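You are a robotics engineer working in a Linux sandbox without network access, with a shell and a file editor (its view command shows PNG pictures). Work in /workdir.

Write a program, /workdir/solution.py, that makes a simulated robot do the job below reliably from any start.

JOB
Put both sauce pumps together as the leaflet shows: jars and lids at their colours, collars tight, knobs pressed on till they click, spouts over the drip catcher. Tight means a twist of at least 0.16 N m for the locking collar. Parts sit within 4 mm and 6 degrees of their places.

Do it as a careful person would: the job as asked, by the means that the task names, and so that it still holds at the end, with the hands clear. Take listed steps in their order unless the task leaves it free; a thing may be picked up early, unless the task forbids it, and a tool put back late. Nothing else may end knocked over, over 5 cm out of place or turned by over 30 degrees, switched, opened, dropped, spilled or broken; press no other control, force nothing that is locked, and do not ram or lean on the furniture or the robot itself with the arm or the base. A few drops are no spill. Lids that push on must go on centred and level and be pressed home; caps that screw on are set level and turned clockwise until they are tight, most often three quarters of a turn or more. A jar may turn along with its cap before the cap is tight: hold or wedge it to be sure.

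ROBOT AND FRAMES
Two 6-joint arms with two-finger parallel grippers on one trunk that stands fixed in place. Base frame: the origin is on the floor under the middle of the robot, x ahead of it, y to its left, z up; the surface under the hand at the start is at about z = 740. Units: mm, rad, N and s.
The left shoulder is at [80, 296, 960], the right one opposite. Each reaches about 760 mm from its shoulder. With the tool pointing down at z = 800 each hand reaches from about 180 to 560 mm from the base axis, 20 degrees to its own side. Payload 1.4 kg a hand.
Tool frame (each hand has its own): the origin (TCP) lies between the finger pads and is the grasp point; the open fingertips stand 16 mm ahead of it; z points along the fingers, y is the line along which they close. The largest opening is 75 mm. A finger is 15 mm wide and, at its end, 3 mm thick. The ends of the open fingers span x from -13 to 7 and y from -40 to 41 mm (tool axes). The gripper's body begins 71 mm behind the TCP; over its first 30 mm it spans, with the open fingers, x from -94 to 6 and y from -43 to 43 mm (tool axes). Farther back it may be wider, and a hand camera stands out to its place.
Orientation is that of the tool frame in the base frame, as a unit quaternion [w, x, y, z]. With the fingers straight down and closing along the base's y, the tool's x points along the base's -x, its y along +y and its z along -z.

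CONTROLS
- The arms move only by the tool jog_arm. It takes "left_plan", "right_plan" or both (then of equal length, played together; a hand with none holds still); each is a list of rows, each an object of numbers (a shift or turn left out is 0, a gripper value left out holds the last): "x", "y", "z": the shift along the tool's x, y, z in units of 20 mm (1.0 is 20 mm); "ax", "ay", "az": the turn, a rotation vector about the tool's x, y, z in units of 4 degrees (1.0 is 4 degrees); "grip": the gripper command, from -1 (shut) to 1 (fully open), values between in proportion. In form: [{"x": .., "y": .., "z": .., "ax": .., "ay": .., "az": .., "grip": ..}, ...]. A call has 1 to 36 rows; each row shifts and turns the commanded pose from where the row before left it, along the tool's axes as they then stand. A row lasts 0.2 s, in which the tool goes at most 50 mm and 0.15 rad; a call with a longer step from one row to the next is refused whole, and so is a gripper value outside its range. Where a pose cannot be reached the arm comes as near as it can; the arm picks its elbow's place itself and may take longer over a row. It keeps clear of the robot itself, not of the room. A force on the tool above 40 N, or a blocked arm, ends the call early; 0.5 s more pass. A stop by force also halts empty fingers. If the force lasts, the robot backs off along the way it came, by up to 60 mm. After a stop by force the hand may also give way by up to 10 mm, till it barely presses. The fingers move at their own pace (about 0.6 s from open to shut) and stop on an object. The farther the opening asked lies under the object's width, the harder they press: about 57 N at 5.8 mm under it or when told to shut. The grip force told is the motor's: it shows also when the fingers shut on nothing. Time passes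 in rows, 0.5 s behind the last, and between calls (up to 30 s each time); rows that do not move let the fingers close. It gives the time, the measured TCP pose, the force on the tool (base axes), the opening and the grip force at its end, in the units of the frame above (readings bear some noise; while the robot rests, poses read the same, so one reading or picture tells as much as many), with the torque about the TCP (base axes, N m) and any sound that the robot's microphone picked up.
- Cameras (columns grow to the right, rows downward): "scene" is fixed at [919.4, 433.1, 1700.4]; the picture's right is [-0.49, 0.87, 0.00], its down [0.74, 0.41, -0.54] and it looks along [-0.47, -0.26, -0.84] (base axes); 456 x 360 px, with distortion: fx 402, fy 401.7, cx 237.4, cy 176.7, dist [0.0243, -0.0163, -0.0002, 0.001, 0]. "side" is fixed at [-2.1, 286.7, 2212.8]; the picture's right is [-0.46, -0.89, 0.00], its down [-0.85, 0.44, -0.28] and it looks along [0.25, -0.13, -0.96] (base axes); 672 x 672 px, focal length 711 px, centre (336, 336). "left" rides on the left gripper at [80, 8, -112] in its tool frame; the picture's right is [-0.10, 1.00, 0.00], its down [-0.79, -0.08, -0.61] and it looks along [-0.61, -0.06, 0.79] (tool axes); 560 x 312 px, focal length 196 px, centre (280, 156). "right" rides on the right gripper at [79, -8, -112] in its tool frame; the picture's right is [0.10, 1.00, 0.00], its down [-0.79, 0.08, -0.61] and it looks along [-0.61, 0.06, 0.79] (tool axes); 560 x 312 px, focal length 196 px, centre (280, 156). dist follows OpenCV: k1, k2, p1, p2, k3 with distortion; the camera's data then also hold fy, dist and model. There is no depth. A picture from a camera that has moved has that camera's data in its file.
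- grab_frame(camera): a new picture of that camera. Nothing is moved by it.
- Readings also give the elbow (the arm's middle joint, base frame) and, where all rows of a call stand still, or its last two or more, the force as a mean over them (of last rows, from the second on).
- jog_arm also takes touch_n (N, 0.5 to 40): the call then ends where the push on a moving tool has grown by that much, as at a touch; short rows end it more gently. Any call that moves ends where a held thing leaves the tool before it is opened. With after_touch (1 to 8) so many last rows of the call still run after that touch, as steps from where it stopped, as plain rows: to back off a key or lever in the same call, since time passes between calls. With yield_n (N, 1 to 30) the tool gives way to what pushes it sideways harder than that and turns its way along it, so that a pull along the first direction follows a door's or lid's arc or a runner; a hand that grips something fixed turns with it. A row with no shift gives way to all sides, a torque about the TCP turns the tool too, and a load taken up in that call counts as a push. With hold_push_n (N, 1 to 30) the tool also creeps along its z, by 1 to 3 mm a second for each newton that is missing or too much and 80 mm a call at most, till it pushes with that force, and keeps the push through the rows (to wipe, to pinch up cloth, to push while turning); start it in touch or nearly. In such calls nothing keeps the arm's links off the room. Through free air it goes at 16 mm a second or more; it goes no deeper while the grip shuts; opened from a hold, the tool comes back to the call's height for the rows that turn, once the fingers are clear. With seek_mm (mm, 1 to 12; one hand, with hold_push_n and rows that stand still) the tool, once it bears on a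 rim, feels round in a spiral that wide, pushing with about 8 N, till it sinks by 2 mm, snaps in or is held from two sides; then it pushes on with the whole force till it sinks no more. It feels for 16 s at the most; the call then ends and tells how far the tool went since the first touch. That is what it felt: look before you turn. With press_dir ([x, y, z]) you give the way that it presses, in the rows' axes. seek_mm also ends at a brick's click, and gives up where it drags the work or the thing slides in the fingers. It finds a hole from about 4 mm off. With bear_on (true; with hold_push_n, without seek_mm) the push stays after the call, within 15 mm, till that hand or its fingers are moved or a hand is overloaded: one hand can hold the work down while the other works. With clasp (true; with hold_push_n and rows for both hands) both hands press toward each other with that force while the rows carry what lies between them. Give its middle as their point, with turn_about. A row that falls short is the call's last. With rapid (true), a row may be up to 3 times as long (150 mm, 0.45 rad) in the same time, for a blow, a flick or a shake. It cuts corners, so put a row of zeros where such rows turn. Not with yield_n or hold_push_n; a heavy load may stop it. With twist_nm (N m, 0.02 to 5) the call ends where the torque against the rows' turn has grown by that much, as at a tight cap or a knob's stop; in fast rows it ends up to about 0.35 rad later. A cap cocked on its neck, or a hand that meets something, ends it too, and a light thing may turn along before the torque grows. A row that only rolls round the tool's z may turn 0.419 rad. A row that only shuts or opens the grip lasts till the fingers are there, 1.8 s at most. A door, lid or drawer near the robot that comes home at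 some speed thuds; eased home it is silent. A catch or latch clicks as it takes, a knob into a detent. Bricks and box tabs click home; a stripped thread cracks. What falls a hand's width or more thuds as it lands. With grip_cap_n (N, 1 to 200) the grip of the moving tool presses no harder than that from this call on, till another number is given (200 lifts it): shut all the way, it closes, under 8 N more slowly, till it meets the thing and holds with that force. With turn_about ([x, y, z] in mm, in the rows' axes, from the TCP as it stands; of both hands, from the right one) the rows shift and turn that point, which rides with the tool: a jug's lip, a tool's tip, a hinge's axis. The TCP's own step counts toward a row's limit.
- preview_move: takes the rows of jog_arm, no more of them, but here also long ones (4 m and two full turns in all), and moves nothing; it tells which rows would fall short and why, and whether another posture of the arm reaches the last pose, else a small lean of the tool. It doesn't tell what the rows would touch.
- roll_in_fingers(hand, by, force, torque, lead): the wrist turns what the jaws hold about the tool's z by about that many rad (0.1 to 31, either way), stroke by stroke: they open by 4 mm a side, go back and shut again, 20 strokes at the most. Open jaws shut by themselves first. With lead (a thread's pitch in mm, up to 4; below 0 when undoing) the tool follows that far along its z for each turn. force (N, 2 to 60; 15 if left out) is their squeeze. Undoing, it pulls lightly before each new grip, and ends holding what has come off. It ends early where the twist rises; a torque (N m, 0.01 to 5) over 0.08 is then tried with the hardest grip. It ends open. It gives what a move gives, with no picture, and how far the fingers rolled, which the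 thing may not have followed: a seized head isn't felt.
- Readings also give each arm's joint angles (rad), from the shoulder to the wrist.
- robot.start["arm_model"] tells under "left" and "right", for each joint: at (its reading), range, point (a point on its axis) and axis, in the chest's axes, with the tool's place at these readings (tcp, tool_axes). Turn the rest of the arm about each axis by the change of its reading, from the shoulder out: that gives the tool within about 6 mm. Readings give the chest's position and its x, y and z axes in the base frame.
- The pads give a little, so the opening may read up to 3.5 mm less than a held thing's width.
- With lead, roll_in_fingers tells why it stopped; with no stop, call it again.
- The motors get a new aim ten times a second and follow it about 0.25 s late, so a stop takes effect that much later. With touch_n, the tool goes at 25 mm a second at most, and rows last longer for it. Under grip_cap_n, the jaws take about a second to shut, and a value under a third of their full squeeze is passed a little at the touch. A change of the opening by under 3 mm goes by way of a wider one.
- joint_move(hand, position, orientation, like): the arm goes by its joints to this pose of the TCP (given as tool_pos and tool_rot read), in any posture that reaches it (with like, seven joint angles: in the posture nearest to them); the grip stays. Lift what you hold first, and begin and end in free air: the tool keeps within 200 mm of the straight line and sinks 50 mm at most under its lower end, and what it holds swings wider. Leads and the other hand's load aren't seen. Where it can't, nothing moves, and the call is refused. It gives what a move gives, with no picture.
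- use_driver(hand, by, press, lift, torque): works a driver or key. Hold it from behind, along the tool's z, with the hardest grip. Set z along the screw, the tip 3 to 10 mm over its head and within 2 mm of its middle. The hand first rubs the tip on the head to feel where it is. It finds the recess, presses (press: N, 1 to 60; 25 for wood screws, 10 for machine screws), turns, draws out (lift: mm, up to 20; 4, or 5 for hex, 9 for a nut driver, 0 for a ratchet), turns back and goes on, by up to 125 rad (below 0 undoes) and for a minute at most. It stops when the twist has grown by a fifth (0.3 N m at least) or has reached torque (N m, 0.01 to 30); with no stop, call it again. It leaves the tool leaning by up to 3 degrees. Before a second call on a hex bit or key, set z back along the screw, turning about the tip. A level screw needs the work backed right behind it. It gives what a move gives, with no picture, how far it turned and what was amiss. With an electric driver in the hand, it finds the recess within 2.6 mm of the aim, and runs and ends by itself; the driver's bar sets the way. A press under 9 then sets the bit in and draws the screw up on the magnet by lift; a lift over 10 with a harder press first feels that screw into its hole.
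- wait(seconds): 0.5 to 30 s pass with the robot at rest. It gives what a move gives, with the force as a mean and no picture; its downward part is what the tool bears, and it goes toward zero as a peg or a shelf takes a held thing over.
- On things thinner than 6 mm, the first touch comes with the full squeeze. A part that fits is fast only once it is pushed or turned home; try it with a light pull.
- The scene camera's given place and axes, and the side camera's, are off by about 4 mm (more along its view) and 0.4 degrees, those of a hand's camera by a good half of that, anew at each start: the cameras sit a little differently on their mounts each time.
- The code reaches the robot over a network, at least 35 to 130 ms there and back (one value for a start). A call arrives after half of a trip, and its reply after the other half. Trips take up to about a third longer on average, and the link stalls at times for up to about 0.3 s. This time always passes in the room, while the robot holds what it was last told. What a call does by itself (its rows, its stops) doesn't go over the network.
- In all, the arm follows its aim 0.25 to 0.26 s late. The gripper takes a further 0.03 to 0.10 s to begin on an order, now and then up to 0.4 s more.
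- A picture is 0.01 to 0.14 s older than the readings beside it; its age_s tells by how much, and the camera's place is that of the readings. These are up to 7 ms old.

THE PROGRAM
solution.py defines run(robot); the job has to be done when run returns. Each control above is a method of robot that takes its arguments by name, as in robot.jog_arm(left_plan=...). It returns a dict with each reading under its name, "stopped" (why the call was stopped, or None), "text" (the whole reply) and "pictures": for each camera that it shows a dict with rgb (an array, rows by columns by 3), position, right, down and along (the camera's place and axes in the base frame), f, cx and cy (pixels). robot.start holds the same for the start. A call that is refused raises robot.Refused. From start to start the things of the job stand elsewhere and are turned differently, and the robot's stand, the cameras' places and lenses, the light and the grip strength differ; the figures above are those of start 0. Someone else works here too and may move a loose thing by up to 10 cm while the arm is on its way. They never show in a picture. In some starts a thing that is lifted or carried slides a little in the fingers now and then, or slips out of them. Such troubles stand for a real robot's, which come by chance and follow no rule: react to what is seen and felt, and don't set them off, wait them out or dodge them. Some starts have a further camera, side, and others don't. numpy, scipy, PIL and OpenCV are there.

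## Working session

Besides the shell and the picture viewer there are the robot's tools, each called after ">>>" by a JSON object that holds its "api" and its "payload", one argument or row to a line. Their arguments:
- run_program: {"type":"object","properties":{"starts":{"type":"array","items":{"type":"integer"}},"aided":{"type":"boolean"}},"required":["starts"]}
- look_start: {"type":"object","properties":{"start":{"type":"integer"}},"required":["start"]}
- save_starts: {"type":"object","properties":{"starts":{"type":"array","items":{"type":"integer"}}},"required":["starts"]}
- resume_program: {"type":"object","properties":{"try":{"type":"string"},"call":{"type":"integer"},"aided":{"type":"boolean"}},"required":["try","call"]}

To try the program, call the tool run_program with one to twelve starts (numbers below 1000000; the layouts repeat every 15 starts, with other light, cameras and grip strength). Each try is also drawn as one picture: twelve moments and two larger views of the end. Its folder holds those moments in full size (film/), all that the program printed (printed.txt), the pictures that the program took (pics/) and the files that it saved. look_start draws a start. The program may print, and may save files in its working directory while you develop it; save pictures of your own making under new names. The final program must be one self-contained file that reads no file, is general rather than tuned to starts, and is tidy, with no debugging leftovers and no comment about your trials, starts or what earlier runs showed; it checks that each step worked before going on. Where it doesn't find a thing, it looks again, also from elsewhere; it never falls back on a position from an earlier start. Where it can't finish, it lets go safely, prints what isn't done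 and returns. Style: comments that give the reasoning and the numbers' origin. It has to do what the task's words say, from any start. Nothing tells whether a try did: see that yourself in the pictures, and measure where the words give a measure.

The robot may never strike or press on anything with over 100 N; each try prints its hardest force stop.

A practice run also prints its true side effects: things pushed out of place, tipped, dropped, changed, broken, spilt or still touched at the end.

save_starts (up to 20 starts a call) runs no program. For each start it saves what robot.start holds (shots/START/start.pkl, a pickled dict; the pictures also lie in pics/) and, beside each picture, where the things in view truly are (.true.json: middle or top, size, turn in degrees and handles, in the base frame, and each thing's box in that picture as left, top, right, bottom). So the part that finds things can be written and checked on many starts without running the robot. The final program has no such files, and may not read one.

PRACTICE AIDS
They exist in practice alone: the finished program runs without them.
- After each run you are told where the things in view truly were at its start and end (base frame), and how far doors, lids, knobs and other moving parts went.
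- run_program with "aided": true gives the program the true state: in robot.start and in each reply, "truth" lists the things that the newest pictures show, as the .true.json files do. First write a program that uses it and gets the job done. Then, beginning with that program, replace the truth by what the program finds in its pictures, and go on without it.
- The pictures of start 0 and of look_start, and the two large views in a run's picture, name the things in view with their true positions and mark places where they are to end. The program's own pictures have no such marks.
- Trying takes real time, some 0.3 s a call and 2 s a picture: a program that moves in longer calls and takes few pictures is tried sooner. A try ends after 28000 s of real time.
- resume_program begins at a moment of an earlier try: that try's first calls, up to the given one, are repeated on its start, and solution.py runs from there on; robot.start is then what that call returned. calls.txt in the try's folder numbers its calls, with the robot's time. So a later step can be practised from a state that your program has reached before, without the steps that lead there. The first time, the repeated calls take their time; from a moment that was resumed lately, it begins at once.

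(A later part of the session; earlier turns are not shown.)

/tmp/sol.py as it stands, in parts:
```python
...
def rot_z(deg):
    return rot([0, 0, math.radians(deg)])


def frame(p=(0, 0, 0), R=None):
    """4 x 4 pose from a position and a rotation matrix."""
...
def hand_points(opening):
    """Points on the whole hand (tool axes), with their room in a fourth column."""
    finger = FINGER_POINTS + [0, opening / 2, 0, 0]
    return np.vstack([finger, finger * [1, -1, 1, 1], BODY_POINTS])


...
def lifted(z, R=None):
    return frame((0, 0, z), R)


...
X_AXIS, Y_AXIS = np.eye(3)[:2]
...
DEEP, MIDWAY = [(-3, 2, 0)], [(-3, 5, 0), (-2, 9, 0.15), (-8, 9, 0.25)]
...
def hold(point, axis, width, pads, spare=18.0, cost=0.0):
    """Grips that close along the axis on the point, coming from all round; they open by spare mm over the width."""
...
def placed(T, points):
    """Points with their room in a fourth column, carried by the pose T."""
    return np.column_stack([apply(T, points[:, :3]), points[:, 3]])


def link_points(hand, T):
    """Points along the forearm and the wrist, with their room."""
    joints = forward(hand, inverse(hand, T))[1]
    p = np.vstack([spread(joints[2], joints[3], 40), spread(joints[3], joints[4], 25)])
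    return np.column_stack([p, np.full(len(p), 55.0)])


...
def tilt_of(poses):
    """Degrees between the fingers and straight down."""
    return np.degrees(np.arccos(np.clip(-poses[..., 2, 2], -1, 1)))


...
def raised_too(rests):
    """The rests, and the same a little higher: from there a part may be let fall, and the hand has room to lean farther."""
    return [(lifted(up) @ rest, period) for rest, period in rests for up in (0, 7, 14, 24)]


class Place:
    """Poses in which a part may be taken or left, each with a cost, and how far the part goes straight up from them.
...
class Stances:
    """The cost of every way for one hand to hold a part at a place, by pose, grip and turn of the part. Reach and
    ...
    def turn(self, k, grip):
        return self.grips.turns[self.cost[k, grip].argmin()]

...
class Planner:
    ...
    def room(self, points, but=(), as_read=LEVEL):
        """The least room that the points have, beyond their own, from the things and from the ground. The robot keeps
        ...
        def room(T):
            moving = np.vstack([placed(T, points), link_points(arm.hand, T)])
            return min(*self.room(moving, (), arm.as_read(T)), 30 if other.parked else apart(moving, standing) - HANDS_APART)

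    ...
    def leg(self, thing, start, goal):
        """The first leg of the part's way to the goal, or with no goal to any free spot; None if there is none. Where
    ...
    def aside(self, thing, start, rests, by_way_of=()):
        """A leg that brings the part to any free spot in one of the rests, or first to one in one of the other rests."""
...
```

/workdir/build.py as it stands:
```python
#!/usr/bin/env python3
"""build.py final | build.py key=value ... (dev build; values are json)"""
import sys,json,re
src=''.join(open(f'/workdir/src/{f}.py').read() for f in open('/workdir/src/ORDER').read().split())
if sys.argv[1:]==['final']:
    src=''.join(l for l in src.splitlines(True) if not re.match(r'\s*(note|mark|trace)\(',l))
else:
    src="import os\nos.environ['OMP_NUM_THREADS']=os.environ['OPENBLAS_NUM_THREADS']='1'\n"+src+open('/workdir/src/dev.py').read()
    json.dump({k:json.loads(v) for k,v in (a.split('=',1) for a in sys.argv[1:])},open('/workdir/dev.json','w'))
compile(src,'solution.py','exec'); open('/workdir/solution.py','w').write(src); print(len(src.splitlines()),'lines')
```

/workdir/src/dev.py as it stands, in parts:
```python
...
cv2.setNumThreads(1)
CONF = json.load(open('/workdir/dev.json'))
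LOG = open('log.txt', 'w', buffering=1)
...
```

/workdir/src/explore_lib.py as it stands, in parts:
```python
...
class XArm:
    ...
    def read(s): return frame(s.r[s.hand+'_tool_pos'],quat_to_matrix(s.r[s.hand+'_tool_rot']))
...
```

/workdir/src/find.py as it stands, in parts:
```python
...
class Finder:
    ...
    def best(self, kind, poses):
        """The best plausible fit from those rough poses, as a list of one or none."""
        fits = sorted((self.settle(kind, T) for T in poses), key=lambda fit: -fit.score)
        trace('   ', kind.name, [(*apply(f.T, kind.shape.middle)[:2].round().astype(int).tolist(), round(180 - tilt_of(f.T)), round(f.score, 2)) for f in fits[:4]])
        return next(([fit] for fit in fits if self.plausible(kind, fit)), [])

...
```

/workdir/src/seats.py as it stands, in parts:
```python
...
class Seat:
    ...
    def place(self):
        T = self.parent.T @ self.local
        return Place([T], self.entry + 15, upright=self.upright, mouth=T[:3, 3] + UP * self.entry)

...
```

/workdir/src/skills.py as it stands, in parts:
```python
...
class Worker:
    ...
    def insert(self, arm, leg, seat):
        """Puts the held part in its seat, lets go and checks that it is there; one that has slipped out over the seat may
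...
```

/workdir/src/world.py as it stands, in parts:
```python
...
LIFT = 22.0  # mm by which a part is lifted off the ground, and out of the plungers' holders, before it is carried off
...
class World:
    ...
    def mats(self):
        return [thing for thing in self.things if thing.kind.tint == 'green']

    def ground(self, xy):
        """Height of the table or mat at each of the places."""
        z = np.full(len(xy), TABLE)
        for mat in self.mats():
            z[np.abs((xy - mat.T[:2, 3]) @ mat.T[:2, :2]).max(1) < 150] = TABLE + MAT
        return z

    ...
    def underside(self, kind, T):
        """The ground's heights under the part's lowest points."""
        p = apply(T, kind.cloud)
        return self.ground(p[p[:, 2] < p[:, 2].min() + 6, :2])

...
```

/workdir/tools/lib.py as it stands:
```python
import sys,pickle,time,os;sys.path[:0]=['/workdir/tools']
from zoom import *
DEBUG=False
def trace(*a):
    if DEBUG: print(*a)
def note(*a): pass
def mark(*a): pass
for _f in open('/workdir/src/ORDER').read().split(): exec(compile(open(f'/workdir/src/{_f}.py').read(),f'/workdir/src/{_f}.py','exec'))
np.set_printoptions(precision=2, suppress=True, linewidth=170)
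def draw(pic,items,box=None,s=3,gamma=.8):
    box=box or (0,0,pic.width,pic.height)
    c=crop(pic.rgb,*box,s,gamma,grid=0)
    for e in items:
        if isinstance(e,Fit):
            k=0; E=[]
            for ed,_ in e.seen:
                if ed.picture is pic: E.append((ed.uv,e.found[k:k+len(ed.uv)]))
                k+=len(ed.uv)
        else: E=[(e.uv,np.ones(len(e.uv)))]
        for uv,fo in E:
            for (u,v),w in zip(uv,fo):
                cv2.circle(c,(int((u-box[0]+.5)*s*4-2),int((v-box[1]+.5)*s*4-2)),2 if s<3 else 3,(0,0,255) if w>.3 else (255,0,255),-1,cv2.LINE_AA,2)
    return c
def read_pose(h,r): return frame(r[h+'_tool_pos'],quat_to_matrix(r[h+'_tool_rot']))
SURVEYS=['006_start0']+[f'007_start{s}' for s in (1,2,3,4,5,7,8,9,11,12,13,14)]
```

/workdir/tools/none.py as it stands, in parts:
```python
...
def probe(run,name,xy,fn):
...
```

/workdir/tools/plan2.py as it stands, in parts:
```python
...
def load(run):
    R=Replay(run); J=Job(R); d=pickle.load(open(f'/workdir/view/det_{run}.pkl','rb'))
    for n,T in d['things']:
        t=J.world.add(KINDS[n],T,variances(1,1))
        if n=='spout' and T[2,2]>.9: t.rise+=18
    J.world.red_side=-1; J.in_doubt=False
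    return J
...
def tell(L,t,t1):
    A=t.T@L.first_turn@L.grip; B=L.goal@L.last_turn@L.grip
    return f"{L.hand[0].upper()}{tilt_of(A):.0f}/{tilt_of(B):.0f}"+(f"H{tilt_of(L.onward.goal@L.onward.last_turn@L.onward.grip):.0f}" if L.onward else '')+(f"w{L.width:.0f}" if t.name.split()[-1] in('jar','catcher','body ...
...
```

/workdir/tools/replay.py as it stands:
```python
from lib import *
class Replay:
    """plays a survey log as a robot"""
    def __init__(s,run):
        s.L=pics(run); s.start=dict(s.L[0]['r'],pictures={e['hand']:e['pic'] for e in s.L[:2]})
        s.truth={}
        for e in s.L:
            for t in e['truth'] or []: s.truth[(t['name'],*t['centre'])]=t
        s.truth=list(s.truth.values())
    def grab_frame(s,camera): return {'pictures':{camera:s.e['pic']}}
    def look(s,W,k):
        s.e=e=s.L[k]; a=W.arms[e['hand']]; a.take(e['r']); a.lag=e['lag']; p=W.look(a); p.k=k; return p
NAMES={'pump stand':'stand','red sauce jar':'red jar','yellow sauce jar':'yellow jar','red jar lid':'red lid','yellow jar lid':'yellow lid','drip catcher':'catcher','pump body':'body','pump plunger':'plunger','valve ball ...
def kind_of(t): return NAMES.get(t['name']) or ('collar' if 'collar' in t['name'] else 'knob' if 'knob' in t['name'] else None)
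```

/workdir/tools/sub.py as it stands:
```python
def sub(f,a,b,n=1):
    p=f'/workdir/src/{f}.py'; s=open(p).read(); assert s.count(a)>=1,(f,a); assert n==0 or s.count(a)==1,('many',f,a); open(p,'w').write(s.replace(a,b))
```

```bash
cd /workdir; cat src/arm.py; cat tools/plan2.py; cat tools/state.py
```

```text
# ---------------------------------------------------------------- moving an arm

# A joint comes to rest short of its command by this much (rad), when moved down and up: its friction.
LAG = np.array([[-4, -13, -11, -6, -7, -5], [4, 13, 6, 7.5, 7, 6]]) / 1000
LEVER = np.array([400, 450, 330, 240, 170, 60])  # mm that the tool and its load move for one rad of each joint

# Why the true tool is not where it is read, as (usual value, spread); all are refined from the pictures.
OFFSET, FLEX, PLAY, BASE, WOBBLE = slice(0, 6), slice(6, 12), slice(12, 18), slice(18, 24), slice(24, 30)
ARM_USUAL = np.concatenate([np.radians([0, 0, -0.5, 0.7, 0, 0]),  # joint zeros
                            np.radians([0, 0.05, 0.22, 0.55, 0.3, 0.3]),  # give under gravity, per N m
                            np.radians([-0.17, -0.03, 0, -0.03, -0.08, 0]),  # play, taken up against the motor
                            np.zeros(12)])  # the arm's foot, and a rest that changes with the posture
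ARM_SPREAD = np.concatenate([np.radians([1.0, 1.0, 1.5, 2.0, 1.3, 1.5]), np.radians([0.01, 0.05, 0.2, 0.4, 0.5, 0.4]),
                             np.radians([0.05, 0.04, 0.05, 0.06, 0.06, 0.06]),
                             [3, 3, 3, 0.004, 0.004, 0.004], [0.9, 0.9, 0.9, 0.003, 0.003, 0.003]])


class Trouble(Exception):
    """A step did not go as planned; the caller looks again and tries anew."""


class Lost(Trouble):
    """A thing is not where it was thought to be."""

    def __init__(self, thing, message=None):
        super().__init__(message or f'the {thing.name} was lost from sight')
        self.thing = thing


class Arm:
    """One arm. Poses that go in and out are true ones; the readings' error and the joints' lag are made up for here."""

    def __init__(self, robot, hand):
        self.robot, self.hand = robot, hand
        self.error = ARM_USUAL.copy()
        self.lag = np.zeros(6)  # command less reading
        self.usual = LAG.copy()  # the lags that this arm has shown of late; they change with posture and load
        self.aim, self.sure = None, False  # the commanded pose, and whether it is known for certain
        self.held, self.gripped = None, 0.0  # the part in the hand, and the jaws' width when they took it
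        self.heard, self.parked, self.bumped, self.failures = set(), False, False, []
        self.take(robot.start)
        self.mount = Node(inv(self.read) @ camera_pose(robot.start['pictures'][hand]))  # where the camera sits on the hand
        self.last_q = self.q  # the posture for which the wobble was last known

    def correct(self, step):
        self.error = self.error + step

    def take(self, reply):
        self.reply = reply
        self.width = float(reply[self.hand + '_grip_width'])
        self.force = np.array(reply[self.hand + '_contact_force'], float)
        self.read = frame(reply[self.hand + '_tool_pos'], quat_to_matrix(reply[self.hand + '_tool_rot']))
        self.q = inverse(self.hand, self.read)
        self.heard.update(sound for sound in ('snap', 'click', 'thud') if sound in str(reply.get('heard')))
        if 'now the measured one' in (reply.get('stopped') or ''):
            self.aim = self.read
        if self.aim is not None:
            self.lag = inverse(self.hand, self.aim) - self.q

    def joint_terms(self, q, lag):
        return np.hstack([np.eye(6), np.diag(gravity_torque(self.hand, q)), np.diag(np.tanh(lag / 0.003))])

    def foot(self):
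        base = frame(arm_base(self.hand))
        return nudge(base, self.error[BASE]) @ inv(base)

    def pose(self):
        """Where the tool truly is."""
        q = self.q + self.joint_terms(self.q, self.lag) @ self.error[:18]
        return self.foot() @ nudge(forward(self.hand, q)[0], self.error[WOBBLE])

    def sensitivity(self):
        """How pose() changes with each term of the error."""
        return np.hstack([tool_jacobian(self.hand, self.q) @ self.joint_terms(self.q, self.lag),
                          adjoint(inv(self.read) @ frame(arm_base(self.hand))), np.eye(6)])

    def joints_for(self, T):
        """The joint readings at which the tool truly has the pose T, but for the joints' play."""
        true = inverse(self.hand, inv(self.foot()) @ T @ inv(nudge(np.eye(4), self.error[WOBBLE])))
        q = true - self.joint_terms(true, np.zeros(6)) @ self.error[:18]
        return true - self.joint_terms(q, np.zeros(6)) @ self.error[:18]

    def as_read(self, T):
        """The shift from the true tool pose T to the pose that the robot would read there."""
        return forward(self.hand, self.joints_for(T))[0] @ inv(T) if T[0, 3] < 380 else LEVEL

    def joint_room(self, tools):
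        """As joint_room, for true poses; the readings' error is taken to be as in the present posture."""
        return joint_room(inverse(self.hand, tools) - self.joint_terms(self.q, np.zeros(6)) @ self.error[:18])

    def awkwardness(self, tools):
        """A cost that grows as the joints near their stops; endless where the poses are out of reach."""
        room = self.joint_room(tools)
        return np.where(room < 0.03, np.inf, 14 * np.maximum(0.3 - room, 0) ** 2)

    def dislike(self, tools):
        """A cost for poses like those in which something has failed, so that the next try is made another way."""
        return sum(1.0 * (np.abs((tools - T)[..., :3, :] / [0.25, 0.25, 0.25, 20]).max((-1, -2)) < 1) for T in self.failures)

    def command(self, q):
        """The pose to command for these joint readings, kept short of the stops and of the stretched elbow."""
        return forward(self.hand, np.clip(q, Q_LOW + [0.012, 0.012, FORE_BEND + 0.12, 0.012, 0.012, 0.012], Q_HIGH - 0.012))[0]

    def play(self, lag):
        return self.error[PLAY] * np.tanh(lag / 0.003)

    def jog(self, rows, **options):
        try:
            self.take(self.robot.jog_arm(**{self.hand + '_plan': rows}, **options))
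        except self.robot.Refused as refusal:
            self.lose_aim()
            raise Trouble(f'a move of the {self.hand} arm was refused: {refusal}')
        return self.reply['stopped']

    def usual_aim(self):
        return self.command(self.q + np.clip(self.lag, *self.usual))

    def lose_aim(self):
        """After a call in which the robot chose its own way, the commanded pose can only be guessed."""
        self.aim, self.sure = self.usual_aim(), False

    def resync(self):
        """Makes the commanded pose known again; for free air only. If that is refused, the guess has to do for now."""
        self.aim = self.usual_aim()
        try:
            self.take(self.robot.joint_move(hand=self.hand, position=[float(v) for v in self.aim[:3, 3]],
                                            orientation=[float(v) for v in matrix_to_quat(self.aim[:3, :3])]))
        except self.robot.Refused:
            return
        self.sure = True

    def rows_to(self, commands):
        """Rows that lead the commanded pose through the given ones, within the limits of 50 mm and 0.15 rad a row."""
        rows = []
        for T in commands:
            whole = gap(self.aim, T)
            n = max(1, math.ceil(max(np.linalg.norm(whole[:3]) / 49, np.linalg.norm(whole[3:]) / 0.148)))
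            for k in range(n):
                step = gap(self.aim, T) / (n - k)
                self.aim = nudge(self.aim, step)
                rows.append(dict(zip(('x', 'y', 'z', 'ax', 'ay', 'az'),
                                     map(float, np.concatenate([step[:3] / 20, np.degrees(step[3:]) / 4])))))
        return rows

    def twist(self):
        """The torque (N m) that meets a clockwise turn, as seen from above."""
        return float(self.reply[self.hand + '_torque'][2])

    def run(self, rows, **options):
        for first in range(0, len(rows), 36):
            stopped = self.jog(rows[first:first + 36], **options)
            if stopped and options:
                return stopped
            if stopped or any('out of reach' in key and key.startswith(self.hand) for key in self.reply):
                self.lose_aim()
                self.bumped = bool(stopped)
                raise Trouble(f'the {self.hand} arm was stopped: {stopped or "out of reach"}')

    def follow(self, path, opening=None, still=0, share=1.0, touching=False, **options):
        """Goes through true tool poses, one to a row. Each command leads by the lag that its joint will have; a joint
        is not turned back for less than 0.3 mm. The lags that show at the end of a free move are learnt."""
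        lag = np.clip(self.lag, *(self.usual + [[-0.004], [0.004]]))
        middle, first = self.usual.mean(0), self.q
        at, sense, commands = self.q + self.play(self.lag), np.sign(lag - middle), []
        for T in path:
            way = self.joints_for(T) - at
            moving = np.abs(way) * LEVER > np.where(way * sense > 0, 0.1, 0.3)
            at, sense = at + way * moving, np.where(moving, np.sign(way), sense)
            lag = np.where(moving, middle + share * sense * (self.usual[1] - middle), lag)
            commands.append(self.command(at + lag - self.play(lag)))
        rows = self.rows_to(commands) + [{'x': 0.0} for _ in range(still)]
        if opening is not None:
            rows[0]['grip'] = float(opening / 37.5 - 1)
        stopped = self.run(rows, **options)
        if still and not touching:
            surplus = self.lag - np.where(sense > 0, self.usual[1], self.usual[0])
            news = np.clip(surplus, -0.012, 0.012) * ((np.abs(self.q - first) > 0.004) | (surplus * sense > 0))
            self.usual = np.clip(self.usual + news * np.where([sense < 0, sense > 0], 0.45, 0.2), LAG - 0.018, LAG + 0.018)
        return stopped

    def go(self, *stops, pace=20.0, still=1, touching=False):
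        """Straight lines through true poses, at about pace mm a row."""
        path = []
        for A, B in zip((self.pose(),) + stops, stops):
            n = max(1, math.ceil(length(gap(A, B)) / pace))
            path += [between(A, B, (k + 1) / n) for k in range(n)]
        self.follow(path, still=still, touching=touching)

    def miss(self, T, point=(0, 0, 0)):
        """How far (room axes) a point of the tool is from where it would be at the pose T."""
        return apply(self.pose(), point) - apply(T, point)

    def settle(self, T, within, point=(0, 0, 0), tries=4):
        """Creeps up on the pose T till the point (tool axes) is within so many mm along each of the room's axes.
        Reversals are made a little short, since a joint is easy to move on, and hard to take back."""
        for _ in range(tries):
            if np.linalg.norm(self.miss(T, point) / within) < 1 and np.linalg.norm(gap(self.pose(), T)[3:]) < 0.015:
                return
            self.follow([T], share=0.8, still=2)

    def feel_round(self, shift, widest):
        """Leads the command round a level spiral, 6 mm (about 2.5 N) below where the tool rests. The soft arm follows
        it by a few millimetres, and what it holds drops into any hole that it passes over."""
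        middle = shifted(self.command(self.q + self.usual.mean(0)), shift - 6 * UP)
        spiral = [shifted(middle, radius * rot_z(32 * k)[:, 0]) for k, radius in enumerate(np.linspace(widest - 5, widest, 34))]
        self.run(self.rows_to(spiral + [middle] * 2))

    def press(self, point, depth, sounds=frozenset()):
        """Pushes straight down, by 3 mm of command (about 1.2 N) at a time, and tells whether one of the sounds ended
        it. A leaning arm swerves under load, so the point of the tool is steered back. Ends with the load taken off."""
        start = self.pose()
        for _ in range(0, depth, 3):
            if self.heard & sounds:
                break
            self.run(self.rows_to([shifted(self.aim, -3 * UP - 0.8 * self.miss(start, point) * [1, 1, 0])] * 2))
            note('press', self.miss(start, point), self.force, self.heard)
        self.follow([self.pose()], still=1, touching=True)
        return bool(self.heard & sounds)

    def empty(self):
        return self.width < 0.4 * self.gripped

    def set_grip(self, opening, squeeze=200):
        self.jog([{'grip': float(opening / 37.5 - 1)}], grip_cap_n=squeeze)
"""offline chain of plans on the detected layouts"""
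from replay import *
import lib
def load(run):
    R=Replay(run); J=Job(R); d=pickle.load(open(f'/workdir/view/det_{run}.pkl','rb'))
    for n,T in d['things']:
        t=J.world.add(KINDS[n],T,variances(1,1))
        if n=='spout' and T[2,2]>.9: t.rise+=18
    J.world.red_side=-1; J.in_doubt=False
    return J
t0=time.time(); G=all_grips(); lib.all_grips=lambda:G
def tell(L,t,t1):
    A=t.T@L.first_turn@L.grip; B=L.goal@L.last_turn@L.grip
    return f"{L.hand[0].upper()}{tilt_of(A):.0f}/{tilt_of(B):.0f}"+(f"H{tilt_of(L.onward.goal@L.onward.last_turn@L.onward.grip):.0f}" if L.onward else '')+(f"w{L.width:.0f}" if t.name.split()[-1] in('jar','catcher','body') and L.width not in(53.4,29.6) else '')+(f"c{L.cost:.1f}" if L.cost>2.5 else '')+(f"[{time.time()-t1:.0f}s]" if time.time()-t1>4 else '')
def chain(J,hook=None):
    W,P,out=J.world,J.planner,[]
    def bring(t,seat):
        if hook: hook(t,seat)
        t1=time.time(); start=Place([t.T],t.rise); L=P.leg(t,start,seat and seat.place())
        if not out or not out[-1].startswith(t.name.split()[-1]): out.append(t.name.split()[-1]+':')
        if L is None: out[-1]+=f'NONE{t.T[:2,3].round()} '
        else: out[-1]+=tell(L,t,t1)+' '; L=L.onward or L
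        if L is None and not seat: W.remove(t)
        elif L is None or L.final: W.tie(t,seat.parent,lifted(-seat.drop)@seat.local,variances(1,1))
        else: t.T=L.goal; t.rise=LIFT
    def screw(c): c.tight=True; out.append('screw:%d'%(6*max(len(J.stroke(a,c.parent)) for a in W.arms.values())))
    def draw(goal):
        st=W.named('stand')[0]; L=P.leg(st,Place([st.T],0.),Place([goal],0.)); out.append(f'stand{st.T[:2,3].round()}->{goal[:2,3].round()}{bool(L and L.final)}'); st.T=goal
    J.bring,J.screw,J.draw_stand=bring,screw,draw
    for _ in range(70):
        if not J.to_do(): break
        try: J.advance()
        except Trouble as e:
            out.append(str(e)); n,c,p=J.to_do()[0]; J.in_doubt=False; W.add(KINDS[n],frame((400,-230,748)),variances(1,1))
    return ' '.join(out)
if __name__=='__main__':
    print({k:len(g.tools) for k,g in G.items()},round(time.time()-t0))
    for i in eval(sys.argv[1]):
        t0=time.time(); print(SURVEYS[i],chain(load(SURVEYS[i])),round(time.time()-t0),flush=True)
"""from state import *; job=load('011',294)  -- offline access to a checkpoint"""
import os,sys,glob,subprocess
os.environ['OMP_NUM_THREADS']='1'
_src=''.join(open(f'/workdir/src/{f}.py').read() for f in open('/workdir/src/ORDER').read().split())+open('/workdir/src/dev.py').read().replace("open('log.txt', 'w', buffering=1)","sys.stdout")
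exec(compile(_src,'sol','exec'),globals())
open('/tmp/sol.py','w').write(_src)
class _R: start={}; Refused=Exception
PX=Proxy(_R)
def load(run,n):
    job=Load(open(sorted(glob.glob(f'/workdir/runs/{run}*/state_{n}.pkl'),key=len)[0],'rb')).load()
    for arm in job.world.arms.values(): arm.__dict__.setdefault("failures", []); arm.__dict__.setdefault("bumped", False)
    for t in job.world.things: t.__dict__.setdefault("lost", False); t.__dict__.setdefault("turned", 0)
    job.planner.__dict__.setdefault("slack", 0.0); job.planner.__dict__.setdefault("random", np.random.default_rng(0)); job.__dict__.setdefault("unconfirmed", []); job.world.__dict__.setdefault("misses", []); job.world.__dict__.setdefault("red_side", -1)
    return job
```

```bash
cd /workdir/tools; python3 - <<'EOF'
from sub import sub
sub('plan', """        # Or it lies so near the robot that the hand can only take it by a poor grip; any other spot is better.
        return best or (self.aside(thing, start, raised_too(alike)) if start.poses[0][0, 3] < 215 else None)""",
"""        # Or it can only be taken by a poor grip, close by the robot or in a holder far out; any other spot is better.
        if not best and (start.poses[0][0, 3] < 215 or start.rise > LIFT):
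            return self.aside(thing, start, raised_too(alike) + kind.topples)
        return best""")
sub('plan', "for self.slack in (0.0, 2.0, 4.0):", "for self.slack in (0.0, 2.0, 4.0, 9.0):")
sub('grips', "hold((0, 0, 12), Y_AXIS, 20.2, MIDWAY) if", "hold((0, 0, 12), Y_AXIS, 20.2, MIDWAY + [(-2, 12.5, 1.5)]) if")
EOF
cat > /tmp/n2.py <<'EOF'
import sys; sys.path.insert(0,'/workdir/tools')
from none import *
def sh(J,t,seat):
    for k in range(4):
        t1=time.time(); L=J.planner.leg(t,Place([t.T],t.rise),seat.place())
        print(t.name,t.T[:3,3].round(),J.planner.slack,L and tell(L,t,t1),L and L.final,round(time.time()-t1))
        if not L or (L.onward or L).final: break
        t.T=L.goal; t.rise=LIFT
        if t.name=='spout': t.T=frame((*L.goal[:2,3],0),rot_z(math.degrees(math.atan2(L.goal[1,1],L.goal[0,1]))-90))@lifted(J.world.ground(L.goal[None,:2,3])[0])@t.kind.rests[int(L.goal[2,0]<0)][0]
probe('007_start4','spout',(611,-267),sh); probe('007_start7','spring',(229,-298),sh); probe('007_start13','collar',(178,-274),sh)
EOF
cd /workdir/tools; time python3 /tmp/n2.py
```

```text
spout [ 611. -267.  747.] 0.0 R31/37[4s] False 4
spout [ 449. -281.  759.] 0.0 R11/47H27c4.2 False 0
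spring [ 229. -298.  748.] 9.0 None None 20
collar [ 178. -274.  739.] 9.0 R22/33c10.7[6s] False 6
collar [240. -82. 748.] 0.0 L0/0 True 0
real	0m38.538s
user	0m38.963s
sys	0m0.360s
```

```bash
cat > /tmp/n3.py <<'EOF'
import sys; sys.path.insert(0,'/workdir/tools')
from none import *
def sh(J,t,seat):
    P=J.planner; print(t.T.round(2).tolist(), [m.T[:2,3].round() for m in J.world.mats()], np.degrees(np.arctan2(J.world.mats()[0].T[1,0],J.world.mats()[0].T[0,0])))
    print(J.world.underside(t.kind,t.T))
    a=Stances(P,'right',t,Place([t.T],t.rise),True)
    for g in np.argsort(a.best[0])[:24:2]:
        T=t.T@a.turn(0,g)@a.grips.tools[g]
        pts=placed(T,hand_points(a.grips.widths[g]+9))
        print(g,round(a.best[0,g],1),a.grips.costs[g],'tilt',round(tilt_of(T)),T[:3,3].round(1),np.round(P.room(pts,[t]),1), np.round(P.room(link_points('right',T),[t]),1))
    print([(u.name,u.T[:3,3].round()) for u in J.world.things if math.dist(u.T[:2,3],t.T[:2,3])<120])
probe('007_start7','spring',(229,-298),sh)
EOF
cd /workdir/tools; python3 /tmp/n3.py; python3 - <<'EOF'
import json,glob
for f in glob.glob('/workdir/shots/7/pics/*scene*.true.json')+glob.glob('/workdir/shots/7/*scene*.true.json'):
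    d=json.load(open(f)); 
    for t in (d if isinstance(d,list) else d.get('things',d)):
        if 'spring' in str(t) or 'mat' in str(t)[:40]: print(str(t)[:200])
EOF
```

```text
[[0.0, -1.0, 0.08, 228.99], [0.08, 0.08, 0.99, -298.03], [-1.0, 0.0, 0.08, 748.41], [0.0, 0.0, 0.0, 1.0]] [array([ 388., -222.]), array([394., 361.])] -90.04729011517186
[740. 740. 740. 740. 740. 740. 740. 740. 740. 740. 740. 740. 740. 740. 740. 740. 740. 740. 740. 740. 740. 740. 740. 740. 740. 740. 740. 740. 740. 740. 740. 740. 740.
 740. 740. 740. 740. 740. 740. 740. 740. 740. 740. 740. 740. 740. 740. 740. 740. 740. 740. 740. 740. 740. 740. 740. 740. 740. 740. 740. 740. 740. 740. 740. 740. 740.
 740. 740. 740. 740. 740. 740. 740. 740. 740. 740. 740. 740. 740. 740. 740. 740. 740. 740. 740. 740. 740. 740. 740. 740. 740. 740. 740. 740. 740. 740. 740. 740. 740.
 740. 740. 740. 740. 740. 740. 740. 740. 740. 740. 740. 740. 740. 740. 740. 740. 740. 740. 740. 740. 740. 740. 740. 740. 740. 740. 740. 740. 740. 740. 740. 740. 740.
 740. 740. 740. 740. 740. 740. 740. 740. 740. 740. 740. 740. 740. 740. 740. 740. 740. 740. 740. 740. 740. 740. 740. 740. 740. 740.]
6 0.0 0.25 tilt 3 [ 229.4 -293.5  758.9] [20.8 -6.8] [ 30.  139.6]
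5 0.0 0.15 tilt 3 [ 229.8 -287.6  758.5] [21.3 -7.2] [ 30.  139.3]
85 0.0 0.15 tilt 3 [ 230.1 -283.6  758.3] [13.2 -7.3] [ 30.  144.2]
2 0.0 0.25 tilt 5 [ 229.3 -294.8  757.7] [18.6 -8. ] [ 30.  144.5]
91 0.0 1.5 tilt 5 [ 230.  -285.2  762. ] [11.9 -3.8] [ 30.  141.4]
89 0.0 0.15 tilt 5 [ 230.  -284.9  758.6] [ 9.7 -7.3] [ 30.  137.9]
11 0.1 1.5 tilt 12 [ 230.  -285.6  762.1] [22.1 -4.5] [ 30.  133.4]
10 0.1 0.25 tilt 12 [ 229.5 -292.1  759.8] [21.6 -6.7] [ 30.  131.2]
83 0.1 1.5 tilt 12 [ 230.3 -281.7  761.3] [15.9 -4.9] [ 30.  150.3]
15 0.2 1.5 tilt 20 [ 230.1 -283.8  761.9] [22.9 -5.2] [ 30.  112.6]
13 0.2 0.15 tilt 20 [ 230.  -285.   758.6] [22.8 -8.5] [ 30.  109.3]
17 0.4 0.15 tilt 28 [ 230.1 -283.7  758.3] [23.5 -8.8] [30.  93.3]
[('collar', array([ 321., -257.,  749.])), ('collar', array([ 284., -332.,  749.])), ('spring', array([ 262., -412.,  750.])), ('spring', array([ 229., -298.,  748.]))]
{'name': 'pump spring', 'centre': [230.0, -296.0, 762.0], 'size': [21.0, 21.0, 45.0], 'yaw': 163.0, 'tilt': 0, 'foot_top_z': [740.0, 785.0], 'box': [154, 218, 165, 237]}
{'name': 'pump spring', 'centre': [268.0, -410.0, 750.0], 'size': [21.0, 21.0, 45.0], 'yaw': -4.0, 'tilt': 90, 'foot_top_z': [737.0, 763.0], 'box': [139, 264, 160, 286]}
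```

```bash
cd /workdir; python3 - <<'EOF'
s=open('build.py').read()
s=s.replace("""    src="import os\\nos.environ['OMP_NUM_THREADS']=os.environ['OPENBLAS_NUM_THREADS']='1'\\n"+src+open('/workdir/src/dev.py').read()
    json.dump({k:json.loads(v) for k,v in (a.split('=',1) for a in sys.argv[1:])},open('/workdir/dev.json','w'))
""","""    conf={k:json.loads(v) for k,v in (a.split('=',1) for a in sys.argv[1:])}
    src="import os\\nos.environ['OMP_NUM_THREADS']=os.environ['OPENBLAS_NUM_THREADS']='1'\\n"+src+open('/workdir/src/dev.py').read().replace('CONF = {}','CONF = '+repr(conf))
""")
open('build.py','w').write(s)
s=open('src/dev.py').read()
s=s.replace("CONF = json.load(open('/workdir/dev.json'))","CONF = {}")
open('src/dev.py','w').write(s)
EOF
./build.py calls=1500 minutes=45 trace=0; grep -n "CONF = " solution.py; head -30 src/kin.py; df -h /workdir | tail -1
```

```text
2901 lines
2807:CONF = {'calls': 1500, 'minutes': 45, 'trace': 0}
import itertools
import math
import numpy as np
import cv2

UP = np.array([0.0, 0.0, 1.0])


def unit(v):
    v = np.asarray(v, float)
    return v / np.linalg.norm(v)


def rot(vector):
    """Rotation matrix of a rotation vector (rad)."""
    return cv2.Rodrigues(np.asarray(vector, float).reshape(3))[0]


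def rotvec(R):
    """Rotation vector (rad) of a rotation matrix."""
    w = np.array([R[2, 1] - R[1, 2], R[0, 2] - R[2, 0], R[1, 0] - R[0, 1]]) / 2
    s = np.linalg.norm(w)
    if s < 1e-3 and np.trace(R) > 1:
        return w
    return cv2.Rodrigues(np.ascontiguousarray(R))[0].ravel()


def rot_x(deg):
    return rot([math.radians(deg), 0, 0])

/dev/vda        252G  8.8G   73G  11% /
```

>>> {"api": "run_program", "payload": {
  "starts": [31,33,34,35,38,39,43,37]
}}

```text
start 31: the program ran to its end; ended at 1438 s after 839 calls; force stops 0; side effects: none; picture: runs/038_start31/film.png
truly, at the start (base frame, mm): pump stand middle [558.0, 174.0, 766.0], turned -89.0 degrees; drip catcher middle [377.0, 505.0, 757.0], turned -90.0 degrees; red sauce jar middle [489.0, 528.0, 790.0], turned -19.0 degrees; pump body middle [620.0, 633.0, 797.0], turned 38.0 degrees; red jar lid middle [420.0, 345.0, 764.0], turned -90.0 degrees; valve ball middle [365.0, 114.0, 747.0], turned -93.0 degrees; pump spring middle [360.0, 152.0, 762.0], turned -72.0 degrees; pump plunger middle [600.0, -5.0, 792.0], turned -90.0 degrees; pump spout middle [566.0, -183.0, 756.0], turned 14.0 degrees; yellow sauce jar middle [485.0, 676.0, 782.0], turned 142.0 degrees; pump body middle [671.0, 499.0, 796.0], turned -4.0 degrees; yellow jar lid middle [563.0, 345.0, 764.0], turned -90.0 degrees; valve ball middle [467.0, -23.0, 755.0], turned -2.0 degrees; pump spring middle [495.0, -90.0, 770.0], turned 102.0 degrees; pump plunger middle [600.0, -75.0, 792.0], turned -90.0 degrees; pump spout middle [617.0, -327.0, 748.0], turned 175.0 degrees
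truly, at the end (base frame, mm): pump stand middle [412.0, 168.0, 766.0], turned -87.0 degrees; drip catcher middle [353.0, 163.0, 756.0], turned -87.0 degrees; red sauce jar middle [440.0, 220.0, 790.0], turned -88.0 degrees; pump body middle [448.0, 119.0, 804.0], turned -87.0 degrees; red jar lid middle [440.0, 220.0, 837.0], turned -88.0 degrees; valve ball middle [460.0, 221.0, 767.0], turned 172.0 degrees; pump spring middle [461.0, 221.0, 800.0], turned 122.0 degrees; pump plunger middle [461.0, 222.0, 867.0], turned -38.0 degrees; pump spout middle [380.0, 218.0, 853.0], turned -87.0 degrees; yellow sauce jar middle [447.0, 120.0, 790.0], turned 93.0 degrees; pump body middle [441.0, 221.0, 804.0], turned -88.0 degrees; yellow jar lid middle [448.0, 120.0, 837.0], turned -87.0 degrees; valve ball middle [469.0, 121.0, 767.0], turned 8.0 degrees; pump spring middle [469.0, 121.0, 800.0], turned 56.0 degrees; pump plunger middle [469.0, 121.0, 867.0], turned -86.0 degrees; pump spout middle [388.0, 115.0, 853.0], turned -87.0 degrees

start 33: the program ran to its end; ended at 1860 s after 1096 calls; force stops 0; side effects: none; picture: runs/038_start33/film.png
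truly, at the start (base frame, mm): pump stand middle [488.0, 107.0, 766.0], turned -97.0 degrees; drip catcher middle [336.0, 548.0, 757.0], turned 91.0 degrees; red sauce jar middle [427.0, 420.0, 790.0], turned -90.0 degrees; pump body middle [676.0, 631.0, 792.0], turned 41.0 degrees; red jar lid middle [370.0, 295.0, 764.0], turned -90.0 degrees; pump spring middle [349.0, 199.0, 762.0], turned 138.0 degrees; pump plunger middle [550.0, -55.0, 792.0], turned -90.0 degrees; pump spout middle [498.0, -176.0, 756.0], turned -173.0 degrees; yellow sauce jar middle [485.0, 602.0, 782.0], turned -107.0 degrees; pump body middle [611.0, 434.0, 798.0], turned 124.0 degrees; yellow jar lid middle [513.0, 295.0, 764.0], turned -90.0 degrees; valve ball middle [280.0, 23.0, 747.0], turned 148.0 degrees; pump spring middle [314.0, 147.0, 762.0], turned -35.0 degrees; pump plunger middle [550.0, -125.0, 792.0], turned -90.0 degrees; pump spout middle [583.0, -277.0, 752.0], turned 122.0 degrees; locking collar middle [332.0, -215.0, 757.0], turned -37.0 degrees
truly, at the end (base frame, mm): pump stand middle [395.0, 98.0, 766.0], turned -93.0 degrees; drip catcher middle [336.0, 99.0, 756.0], turned -93.0 degrees; red sauce jar middle [429.0, 146.0, 790.0], turned -94.0 degrees; pump body middle [419.0, -21.0, 822.0], turned 75.0 degrees; red jar lid middle [429.0, 146.0, 837.0], turned -94.0 degrees; pump spring middle [449.0, 145.0, 800.0], turned 44.0 degrees; pump plunger middle [449.0, 145.0, 867.0], turned -44.0 degrees; pump spout middle [500.0, -178.0, 756.0], turned -173.0 degrees; yellow sauce jar middle [425.0, 47.0, 790.0], turned -93.0 degrees; pump body middle [429.0, 146.0, 804.0], turned -95.0 degrees; yellow jar lid middle [417.0, -49.0, 804.0], turned 75.0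 degrees; valve ball middle [438.0, -46.0, 807.0], turned -120.0 degrees; pump spring middle [438.0, -33.0, 817.0], turned 174.0 degrees; pump plunger middle [436.0, -93.0, 785.0], turned 164.0 degrees; pump spout middle [585.0, -279.0, 752.0], turned 122.0 degrees; locking collar middle [449.0, 144.0, 852.0], turned -133.0 degrees
Not done: knob (yellow), spout (red), spout (yellow); the knob was lost from sight

start 34: the program ran to its end; ended at 1432 s after 883 calls; force stops 0; side effects: none; picture: runs/038_start34/film.png
truly, at the start (base frame, mm): pump stand middle [521.0, 51.0, 766.0], turned -175.0 degrees; drip catcher middle [377.0, 405.0, 757.0], turned -90.0 degrees; red sauce jar middle [477.0, 333.0, 790.0], turned 104.0 degrees; pump body middle [704.0, 566.0, 792.0], turned 158.0 degrees; red jar lid middle [420.0, 245.0, 764.0], turned -90.0 degrees; valve ball middle [504.0, -297.0, 755.0], turned -96.0 degrees; pump spring middle [505.0, -157.0, 770.0], turned -100.0 degrees; pump plunger middle [600.0, -105.0, 792.0], turned -90.0 degrees; pump spout middle [577.0, -265.0, 782.0], turned -90.0 degrees; yellow sauce jar middle [521.0, 507.0, 790.0], turned 123.0 degrees; pump body middle [634.0, 367.0, 800.0], turned -172.0 degrees; yellow jar lid middle [563.0, 245.0, 764.0], turned -90.0 degrees; valve ball middle [356.0, -212.0, 755.0], turned 100.0 degrees; pump spring middle [313.0, -245.0, 762.0], turned 88.0 degrees; pump plunger middle [600.0, -175.0, 792.0], turned -90.0 degrees; pump spout middle [643.0, -308.0, 752.0], turned 158.0 degrees
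truly, at the end (base frame, mm): pump stand middle [405.0, 83.0, 766.0], turned -172.0 degrees; drip catcher middle [398.0, 142.0, 756.0], turned -172.0 degrees; red sauce jar middle [459.0, 59.0, 790.0], turned 7.0 degrees; pump body middle [362.0, 45.0, 804.0], turned -172.0 degrees; red jar lid middle [459.0, 59.0, 837.0], turned -174.0 degrees; pump spring middle [460.0, 40.0, 800.0], turned -24.0 degrees; pump plunger middle [461.0, 39.0, 867.0], turned -103.0 degrees; pump spout middle [453.0, 119.0, 853.0], turned -174.0 degrees; yellow sauce jar middle [361.0, 46.0, 790.0], turned 8.0 degrees; pump body middle [459.0, 59.0, 804.0], turned -174.0 degrees; yellow jar lid middle [361.0, 45.0, 837.0], turned -172.0 degrees; valve ball middle [461.0, 40.0, 767.0], turned 83.0 degrees; pump spring middle [365.0, 25.0, 800.0], turned 47.0 degrees; pump plunger middle [365.0, 26.0, 867.0], turned -138.0 degrees; pump spout middle [354.0, 105.0, 853.0], turned -173.0 degrees; locking collar middle [461.0, 39.0, 852.0], turned -27.0 degrees

start 35: the program ran to its end; ended at 1422 s after 852 calls; force stops 0; side effects: none; picture: runs/038_start35/film.png
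truly, at the start (base frame, mm): pump stand middle [501.0, 75.0, 766.0], turned -94.0 degrees; drip catcher middle [368.0, 414.0, 757.0], turned -93.0 degrees; red sauce jar middle [466.0, 374.0, 790.0], turned -93.0 degrees; pump body middle [658.0, 495.0, 798.0], turned -46.0 degrees; red jar lid middle [404.0, 252.0, 764.0], turned -93.0 degrees; valve ball middle [547.0, -49.0, 747.0], turned -112.0 degrees; pump spring middle [417.0, -99.0, 770.0], turned -36.0 degrees; pump plunger middle [600.0, -105.0, 792.0], turned -90.0 degrees; pump spout middle [605.0, -230.0, 756.0], turned -125.0 degrees; yellow sauce jar middle [509.0, 520.0, 789.0], turned -22.0 degrees; pump body middle [651.0, 392.0, 798.0], turned -95.0 degrees; yellow jar lid middle [547.0, 246.0, 764.0], turned -93.0 degrees; valve ball middle [548.0, -144.0, 755.0], turned -22.0 degrees; pump spring middle [564.0, -255.0, 770.0], turned -175.0 degrees; pump plunger middle [600.0, -175.0, 792.0], turned -90.0 degrees; pump spout middle [537.0, -340.0, 756.0], turned -65.0 degrees
truly, at the end (base frame, mm): pump stand middle [425.0, 98.0, 766.0], turned -94.0 degrees; drip catcher middle [366.0, 101.0, 756.0], turned -94.0 degrees; red sauce jar middle [459.0, 146.0, 790.0], turned -95.0 degrees; pump body middle [452.0, 44.0, 804.0], turned -94.0 degrees; red jar lid middle [460.0, 146.0, 837.0], turned -96.0 degrees; valve ball middle [480.0, 143.0, 767.0], turned -47.0 degrees; pump spring middle [479.0, 143.0, 800.0], turned -151.0 degrees; pump plunger middle [480.0, 143.0, 867.0], turned -66.0 degrees; pump spout middle [606.0, -230.0, 756.0], turned -125.0 degrees; yellow sauce jar middle [451.0, 45.0, 790.0], turned -94.0 degrees; pump body middle [460.0, 146.0, 804.0], turned -97.0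 degrees; yellow jar lid middle [451.0, 43.0, 837.0], turned -94.0 degrees; valve ball middle [472.0, 42.0, 767.0], turned -132.0 degrees; pump spring middle [471.0, 43.0, 800.0], turned 94.0 degrees; pump plunger middle [472.0, 43.0, 867.0], turned -104.0 degrees; pump spout middle [537.0, -340.0, 756.0], turned -66.0 degrees
Not done: collar (yellow), knob (red), knob (yellow), spout (red), spout (yellow); no way was found to move the collar

start 38: the program ran to its end; ended at 1180 s after 686 calls; force stops 0; side effects: none; picture: runs/038_start38/film.png
truly, at the start (base frame, mm): pump stand middle [387.0, 100.0, 766.0], turned -89.0 degrees; drip catcher middle [262.0, 465.0, 757.0], turned -82.0 degrees; red sauce jar middle [366.0, 444.0, 790.0], turned -82.0 degrees; pump body middle [560.0, 553.0, 797.0], turned -114.0 degrees; red jar lid middle [326.0, 312.0, 764.0], turned -82.0 degrees; valve ball middle [300.0, -167.0, 755.0], turned -2.0 degrees; pump spring middle [210.0, -60.0, 762.0], turned -169.0 degrees; pump plunger middle [500.0, -55.0, 792.0], turned -90.0 degrees; pump spout middle [510.0, -242.0, 756.0], turned 90.0 degrees; yellow sauce jar middle [343.0, 593.0, 788.0], turned 43.0 degrees; pump body middle [633.0, 441.0, 792.0], turned 70.0 degrees; yellow jar lid middle [467.0, 331.0, 764.0], turned -82.0 degrees; valve ball middle [543.0, -136.0, 755.0], turned -8.0 degrees; pump spring middle [350.0, -259.0, 770.0], turned -105.0 degrees; pump plunger middle [500.0, -125.0, 792.0], turned -90.0 degrees; pump spout middle [525.0, -334.0, 752.0], turned 97.0 degrees
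truly, at the end (base frame, mm): pump stand middle [349.0, 93.0, 766.0], turned -87.0 degrees; drip catcher middle [289.0, 91.0, 756.0], turned -88.0 degrees; red sauce jar middle [379.0, 145.0, 790.0], turned -88.0 degrees; pump body middle [384.0, 43.0, 804.0], turned -88.0 degrees; red jar lid middle [379.0, 144.0, 837.0], turned -89.0 degrees; valve ball middle [404.0, 45.0, 767.0], turned 17.0 degrees; pump spring middle [399.0, 145.0, 800.0], turned 25.0 degrees; pump plunger middle [399.0, 145.0, 867.0], turned -57.0 degrees; pump spout middle [319.0, 143.0, 853.0], turned -88.0 degrees; yellow sauce jar middle [384.0, 44.0, 790.0], turned 92.0 degrees; pump body middle [379.0, 145.0, 804.0], turned -89.0 degrees; yellow jar lid middle [384.0, 43.0, 837.0], turned -88.0 degrees; valve ball middle [400.0, 145.0, 767.0], turned 142.0 degrees; pump spring middle [404.0, 44.0, 800.0], turned -133.0 degrees; pump plunger middle [404.0, 44.0, 867.0], turned -78.0 degrees; pump spout middle [324.0, 40.0, 853.0], turned -86.0 degrees

start 39: the program ran to its end; ended at 1102 s after 682 calls; force stops 0; side effects: none; picture: runs/038_start39/film.png
truly, at the start (base frame, mm): pump stand middle [383.0, 66.0, 766.0], turned -87.0 degrees; drip catcher middle [313.0, 415.0, 757.0], turned 97.0 degrees; red sauce jar middle [405.0, 383.0, 790.0], turned -175.0 degrees; pump body middle [562.0, 472.0, 800.0], turned 167.0 degrees; red jar lid middle [363.0, 282.0, 764.0], turned -86.0 degrees; valve ball middle [527.0, 3.0, 747.0], turned -145.0 degrees; pump spring middle [579.0, 122.0, 762.0], turned 27.0 degrees; pump plunger middle [550.0, -105.0, 792.0], turned -90.0 degrees; pump spout middle [519.0, -240.0, 756.0], turned -116.0 degrees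; yellow sauce jar middle [382.0, 586.0, 787.0], turned 10.0 degrees; pump body middle [701.0, 387.0, 792.0], turned -169.0 degrees; yellow jar lid middle [506.0, 292.0, 764.0], turned -86.0 degrees; valve ball middle [678.0, -222.0, 747.0], turned -173.0 degrees; pump spring middle [552.0, -58.0, 762.0], turned 155.0 degrees; pump plunger middle [550.0, -175.0, 792.0], turned -90.0 degrees; pump spout middle [471.0, -360.0, 752.0], turned 170.0 degrees
truly, at the end (base frame, mm): pump stand middle [366.0, 93.0, 766.0], turned -89.0 degrees; drip catcher middle [307.0, 90.0, 756.0], turned 91.0 degrees; red sauce jar middle [396.0, 143.0, 790.0], turned -90.0 degrees; pump body middle [397.0, 143.0, 804.0], turned -90.0 degrees; red jar lid middle [396.0, 143.0, 837.0], turned -90.0 degrees; valve ball middle [416.0, 143.0, 767.0], turned -68.0 degrees; pump spring middle [417.0, 144.0, 800.0], turned 153.0 degrees; pump plunger middle [417.0, 143.0, 867.0], turned -120.0 degrees; pump spout middle [336.0, 142.0, 853.0], turned -89.0 degrees; yellow sauce jar middle [399.0, 43.0, 790.0], turned -89.0 degrees; pump body middle [400.0, 42.0, 804.0], turned -89.0 degrees; yellow jar lid middle [399.0, 42.0, 837.0], turned -89.0 degrees; valve ball middle [420.0, 43.0, 767.0], turned 105.0 degrees; pump spring middle [419.0, 43.0, 800.0], turned -55.0 degrees; pump plunger middle [420.0, 43.0, 867.0], turned -100.0 degrees; pump spout middle [339.0, 41.0, 853.0], turned -88.0 degrees

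start 43: the program ran to its end; ended at 1002 s after 536 calls; force stops 0; side effects: none; picture: runs/038_start43/film.png
truly, at the start (base frame, mm): pump stand middle [296.0, 118.0, 766.0], turned -18.0 degrees; drip catcher middle [183.0, 488.0, 755.0], turned 87.0 degrees; red sauce jar middle [327.0, 420.0, 790.0], turned -90.0 degrees; pump body middle [606.0, 552.0, 792.0], turned 152.0 degrees; red jar lid middle [270.0, 295.0, 764.0], turned -90.0 degrees; pump spring middle [220.0, -382.0, 762.0], turned 52.0 degrees; pump plunger middle [450.0, -55.0, 792.0], turned -90.0 degrees; pump spout middle [505.0, -190.0, 754.0], turned 164.0 degrees; yellow sauce jar middle [288.0, 636.0, 782.0], turned -71.0 degrees; pump body middle [484.0, 437.0, 800.0], turned 152.0 degrees; yellow jar lid middle [413.0, 295.0, 764.0], turned -90.0 degrees; valve ball middle [266.0, -60.0, 755.0], turned -174.0 degrees; pump spring middle [498.0, 159.0, 762.0], turned -12.0 degrees; pump plunger middle [450.0, -125.0, 792.0], turned -90.0 degrees; pump spout middle [483.0, -320.0, 750.0], turned 121.0 degrees; locking collar middle [204.0, -199.0, 757.0], turned -174.0 degrees
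truly, at the end (base frame, mm): pump stand middle [296.0, 118.0, 766.0], turned -18.0 degrees; drip catcher middle [276.0, 62.0, 756.0], turned -18.0 degrees; red sauce jar middle [258.0, 163.0, 790.0], turned 162.0 degrees; pump body middle [354.0, 131.0, 804.0], turned -18.0 degrees; red jar lid middle [258.0, 163.0, 837.0], turned -18.0 degrees; pump spring middle [220.0, -382.0, 762.0], turned 52.0 degrees; pump plunger middle [450.0, -55.0, 792.0], turned -90.0 degrees; pump spout middle [505.0, -190.0, 754.0], turned 164.0 degrees; yellow sauce jar middle [353.0, 132.0, 790.0], turned 162.0 degrees; pump body middle [258.0, 163.0, 804.0], turned -18.0 degrees; yellow jar lid middle [354.0, 131.0, 837.0], turned -19.0 degrees; valve ball middle [266.0, -60.0, 755.0], turned -174.0 degrees; pump spring middle [498.0, 159.0, 762.0], turned -12.0 degrees; pump plunger middle [450.0, -125.0, 792.0], turned -90.0 degrees; pump spout middle [483.0, -320.0, 750.0], turned 121.0 degrees; locking collar middle [204.0, -199.0, 757.0], turned -174.0 degrees
Not done: ball (red), ball (yellow), spring (red), spring (yellow), plunger (red), plunger (yellow), collar (red), collar (yellow), knob (red), knob (yellow), spout (red), spout (yellow); no way was found to move the ball

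start 37: the program ran to its end; ended at 1163 s after 750 calls; force stops 0; side effects: none; picture: runs/038_start37/film.png
truly, at the start (base frame, mm): pump stand middle [437.0, 67.0, 766.0], turned -93.0 degrees; drip catcher middle [256.0, 412.0, 757.0], turned -103.0 degrees; red sauce jar middle [384.0, 382.0, 790.0], turned -93.0 degrees; pump body middle [506.0, 412.0, 800.0], turned -170.0 degrees; red jar lid middle [321.0, 260.0, 764.0], turned -93.0 degrees; pump spring middle [230.0, -296.0, 762.0], turned 163.0 degrees; pump plunger middle [500.0, -105.0, 792.0], turned -90.0 degrees; pump spout middle [557.0, -296.0, 756.0], turned -69.0 degrees; yellow sauce jar middle [423.0, 547.0, 782.0], turned 95.0 degrees; pump body middle [596.0, 355.0, 792.0], turned -152.0 degrees; yellow jar lid middle [464.0, 253.0, 764.0], turned -93.0 degrees; valve ball middle [486.0, -415.0, 747.0], turned -9.0 degrees; pump spring middle [268.0, -410.0, 750.0], turned -4.0 degrees; pump plunger middle [500.0, -175.0, 792.0], turned -90.0 degrees; pump spout middle [616.0, -403.0, 748.0], turned -115.0 degrees; locking collar middle [328.0, -256.0, 757.0], turned -114.0 degrees
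truly, at the end (base frame, mm): pump stand middle [326.0, 40.0, 766.0], turned -91.0 degrees; drip catcher middle [265.0, 39.0, 756.0], turned 89.0 degrees; red sauce jar middle [358.0, 89.0, 790.0], turned -92.0 degrees; pump body middle [359.0, 88.0, 804.0], turned -92.0 degrees; red jar lid middle [358.0, 87.0, 837.0], turned -92.0 degrees; pump spring middle [379.0, 88.0, 800.0], turned 131.0 degrees; pump plunger middle [379.0, 88.0, 867.0], turned -141.0 degrees; pump spout middle [299.0, 89.0, 853.0], turned -89.0 degrees; yellow sauce jar middle [357.0, -11.0, 790.0], turned 89.0 degrees; pump body middle [357.0, -11.0, 804.0], turned -91.0 degrees; yellow jar lid middle [357.0, -11.0, 837.0], turned -92.0 degrees; pump spring middle [377.0, -11.0, 800.0], turned 27.0 degrees; pump plunger middle [378.0, -11.0, 867.0], turned -103.0 degrees; pump spout middle [297.0, -11.0, 853.0], turned -91.0 degrees; locking collar middle [379.0, 88.0, 852.0], turned -66.0 degrees; pump knob middle [379.0, 88.0, 913.0], turned 127.0 degrees
```

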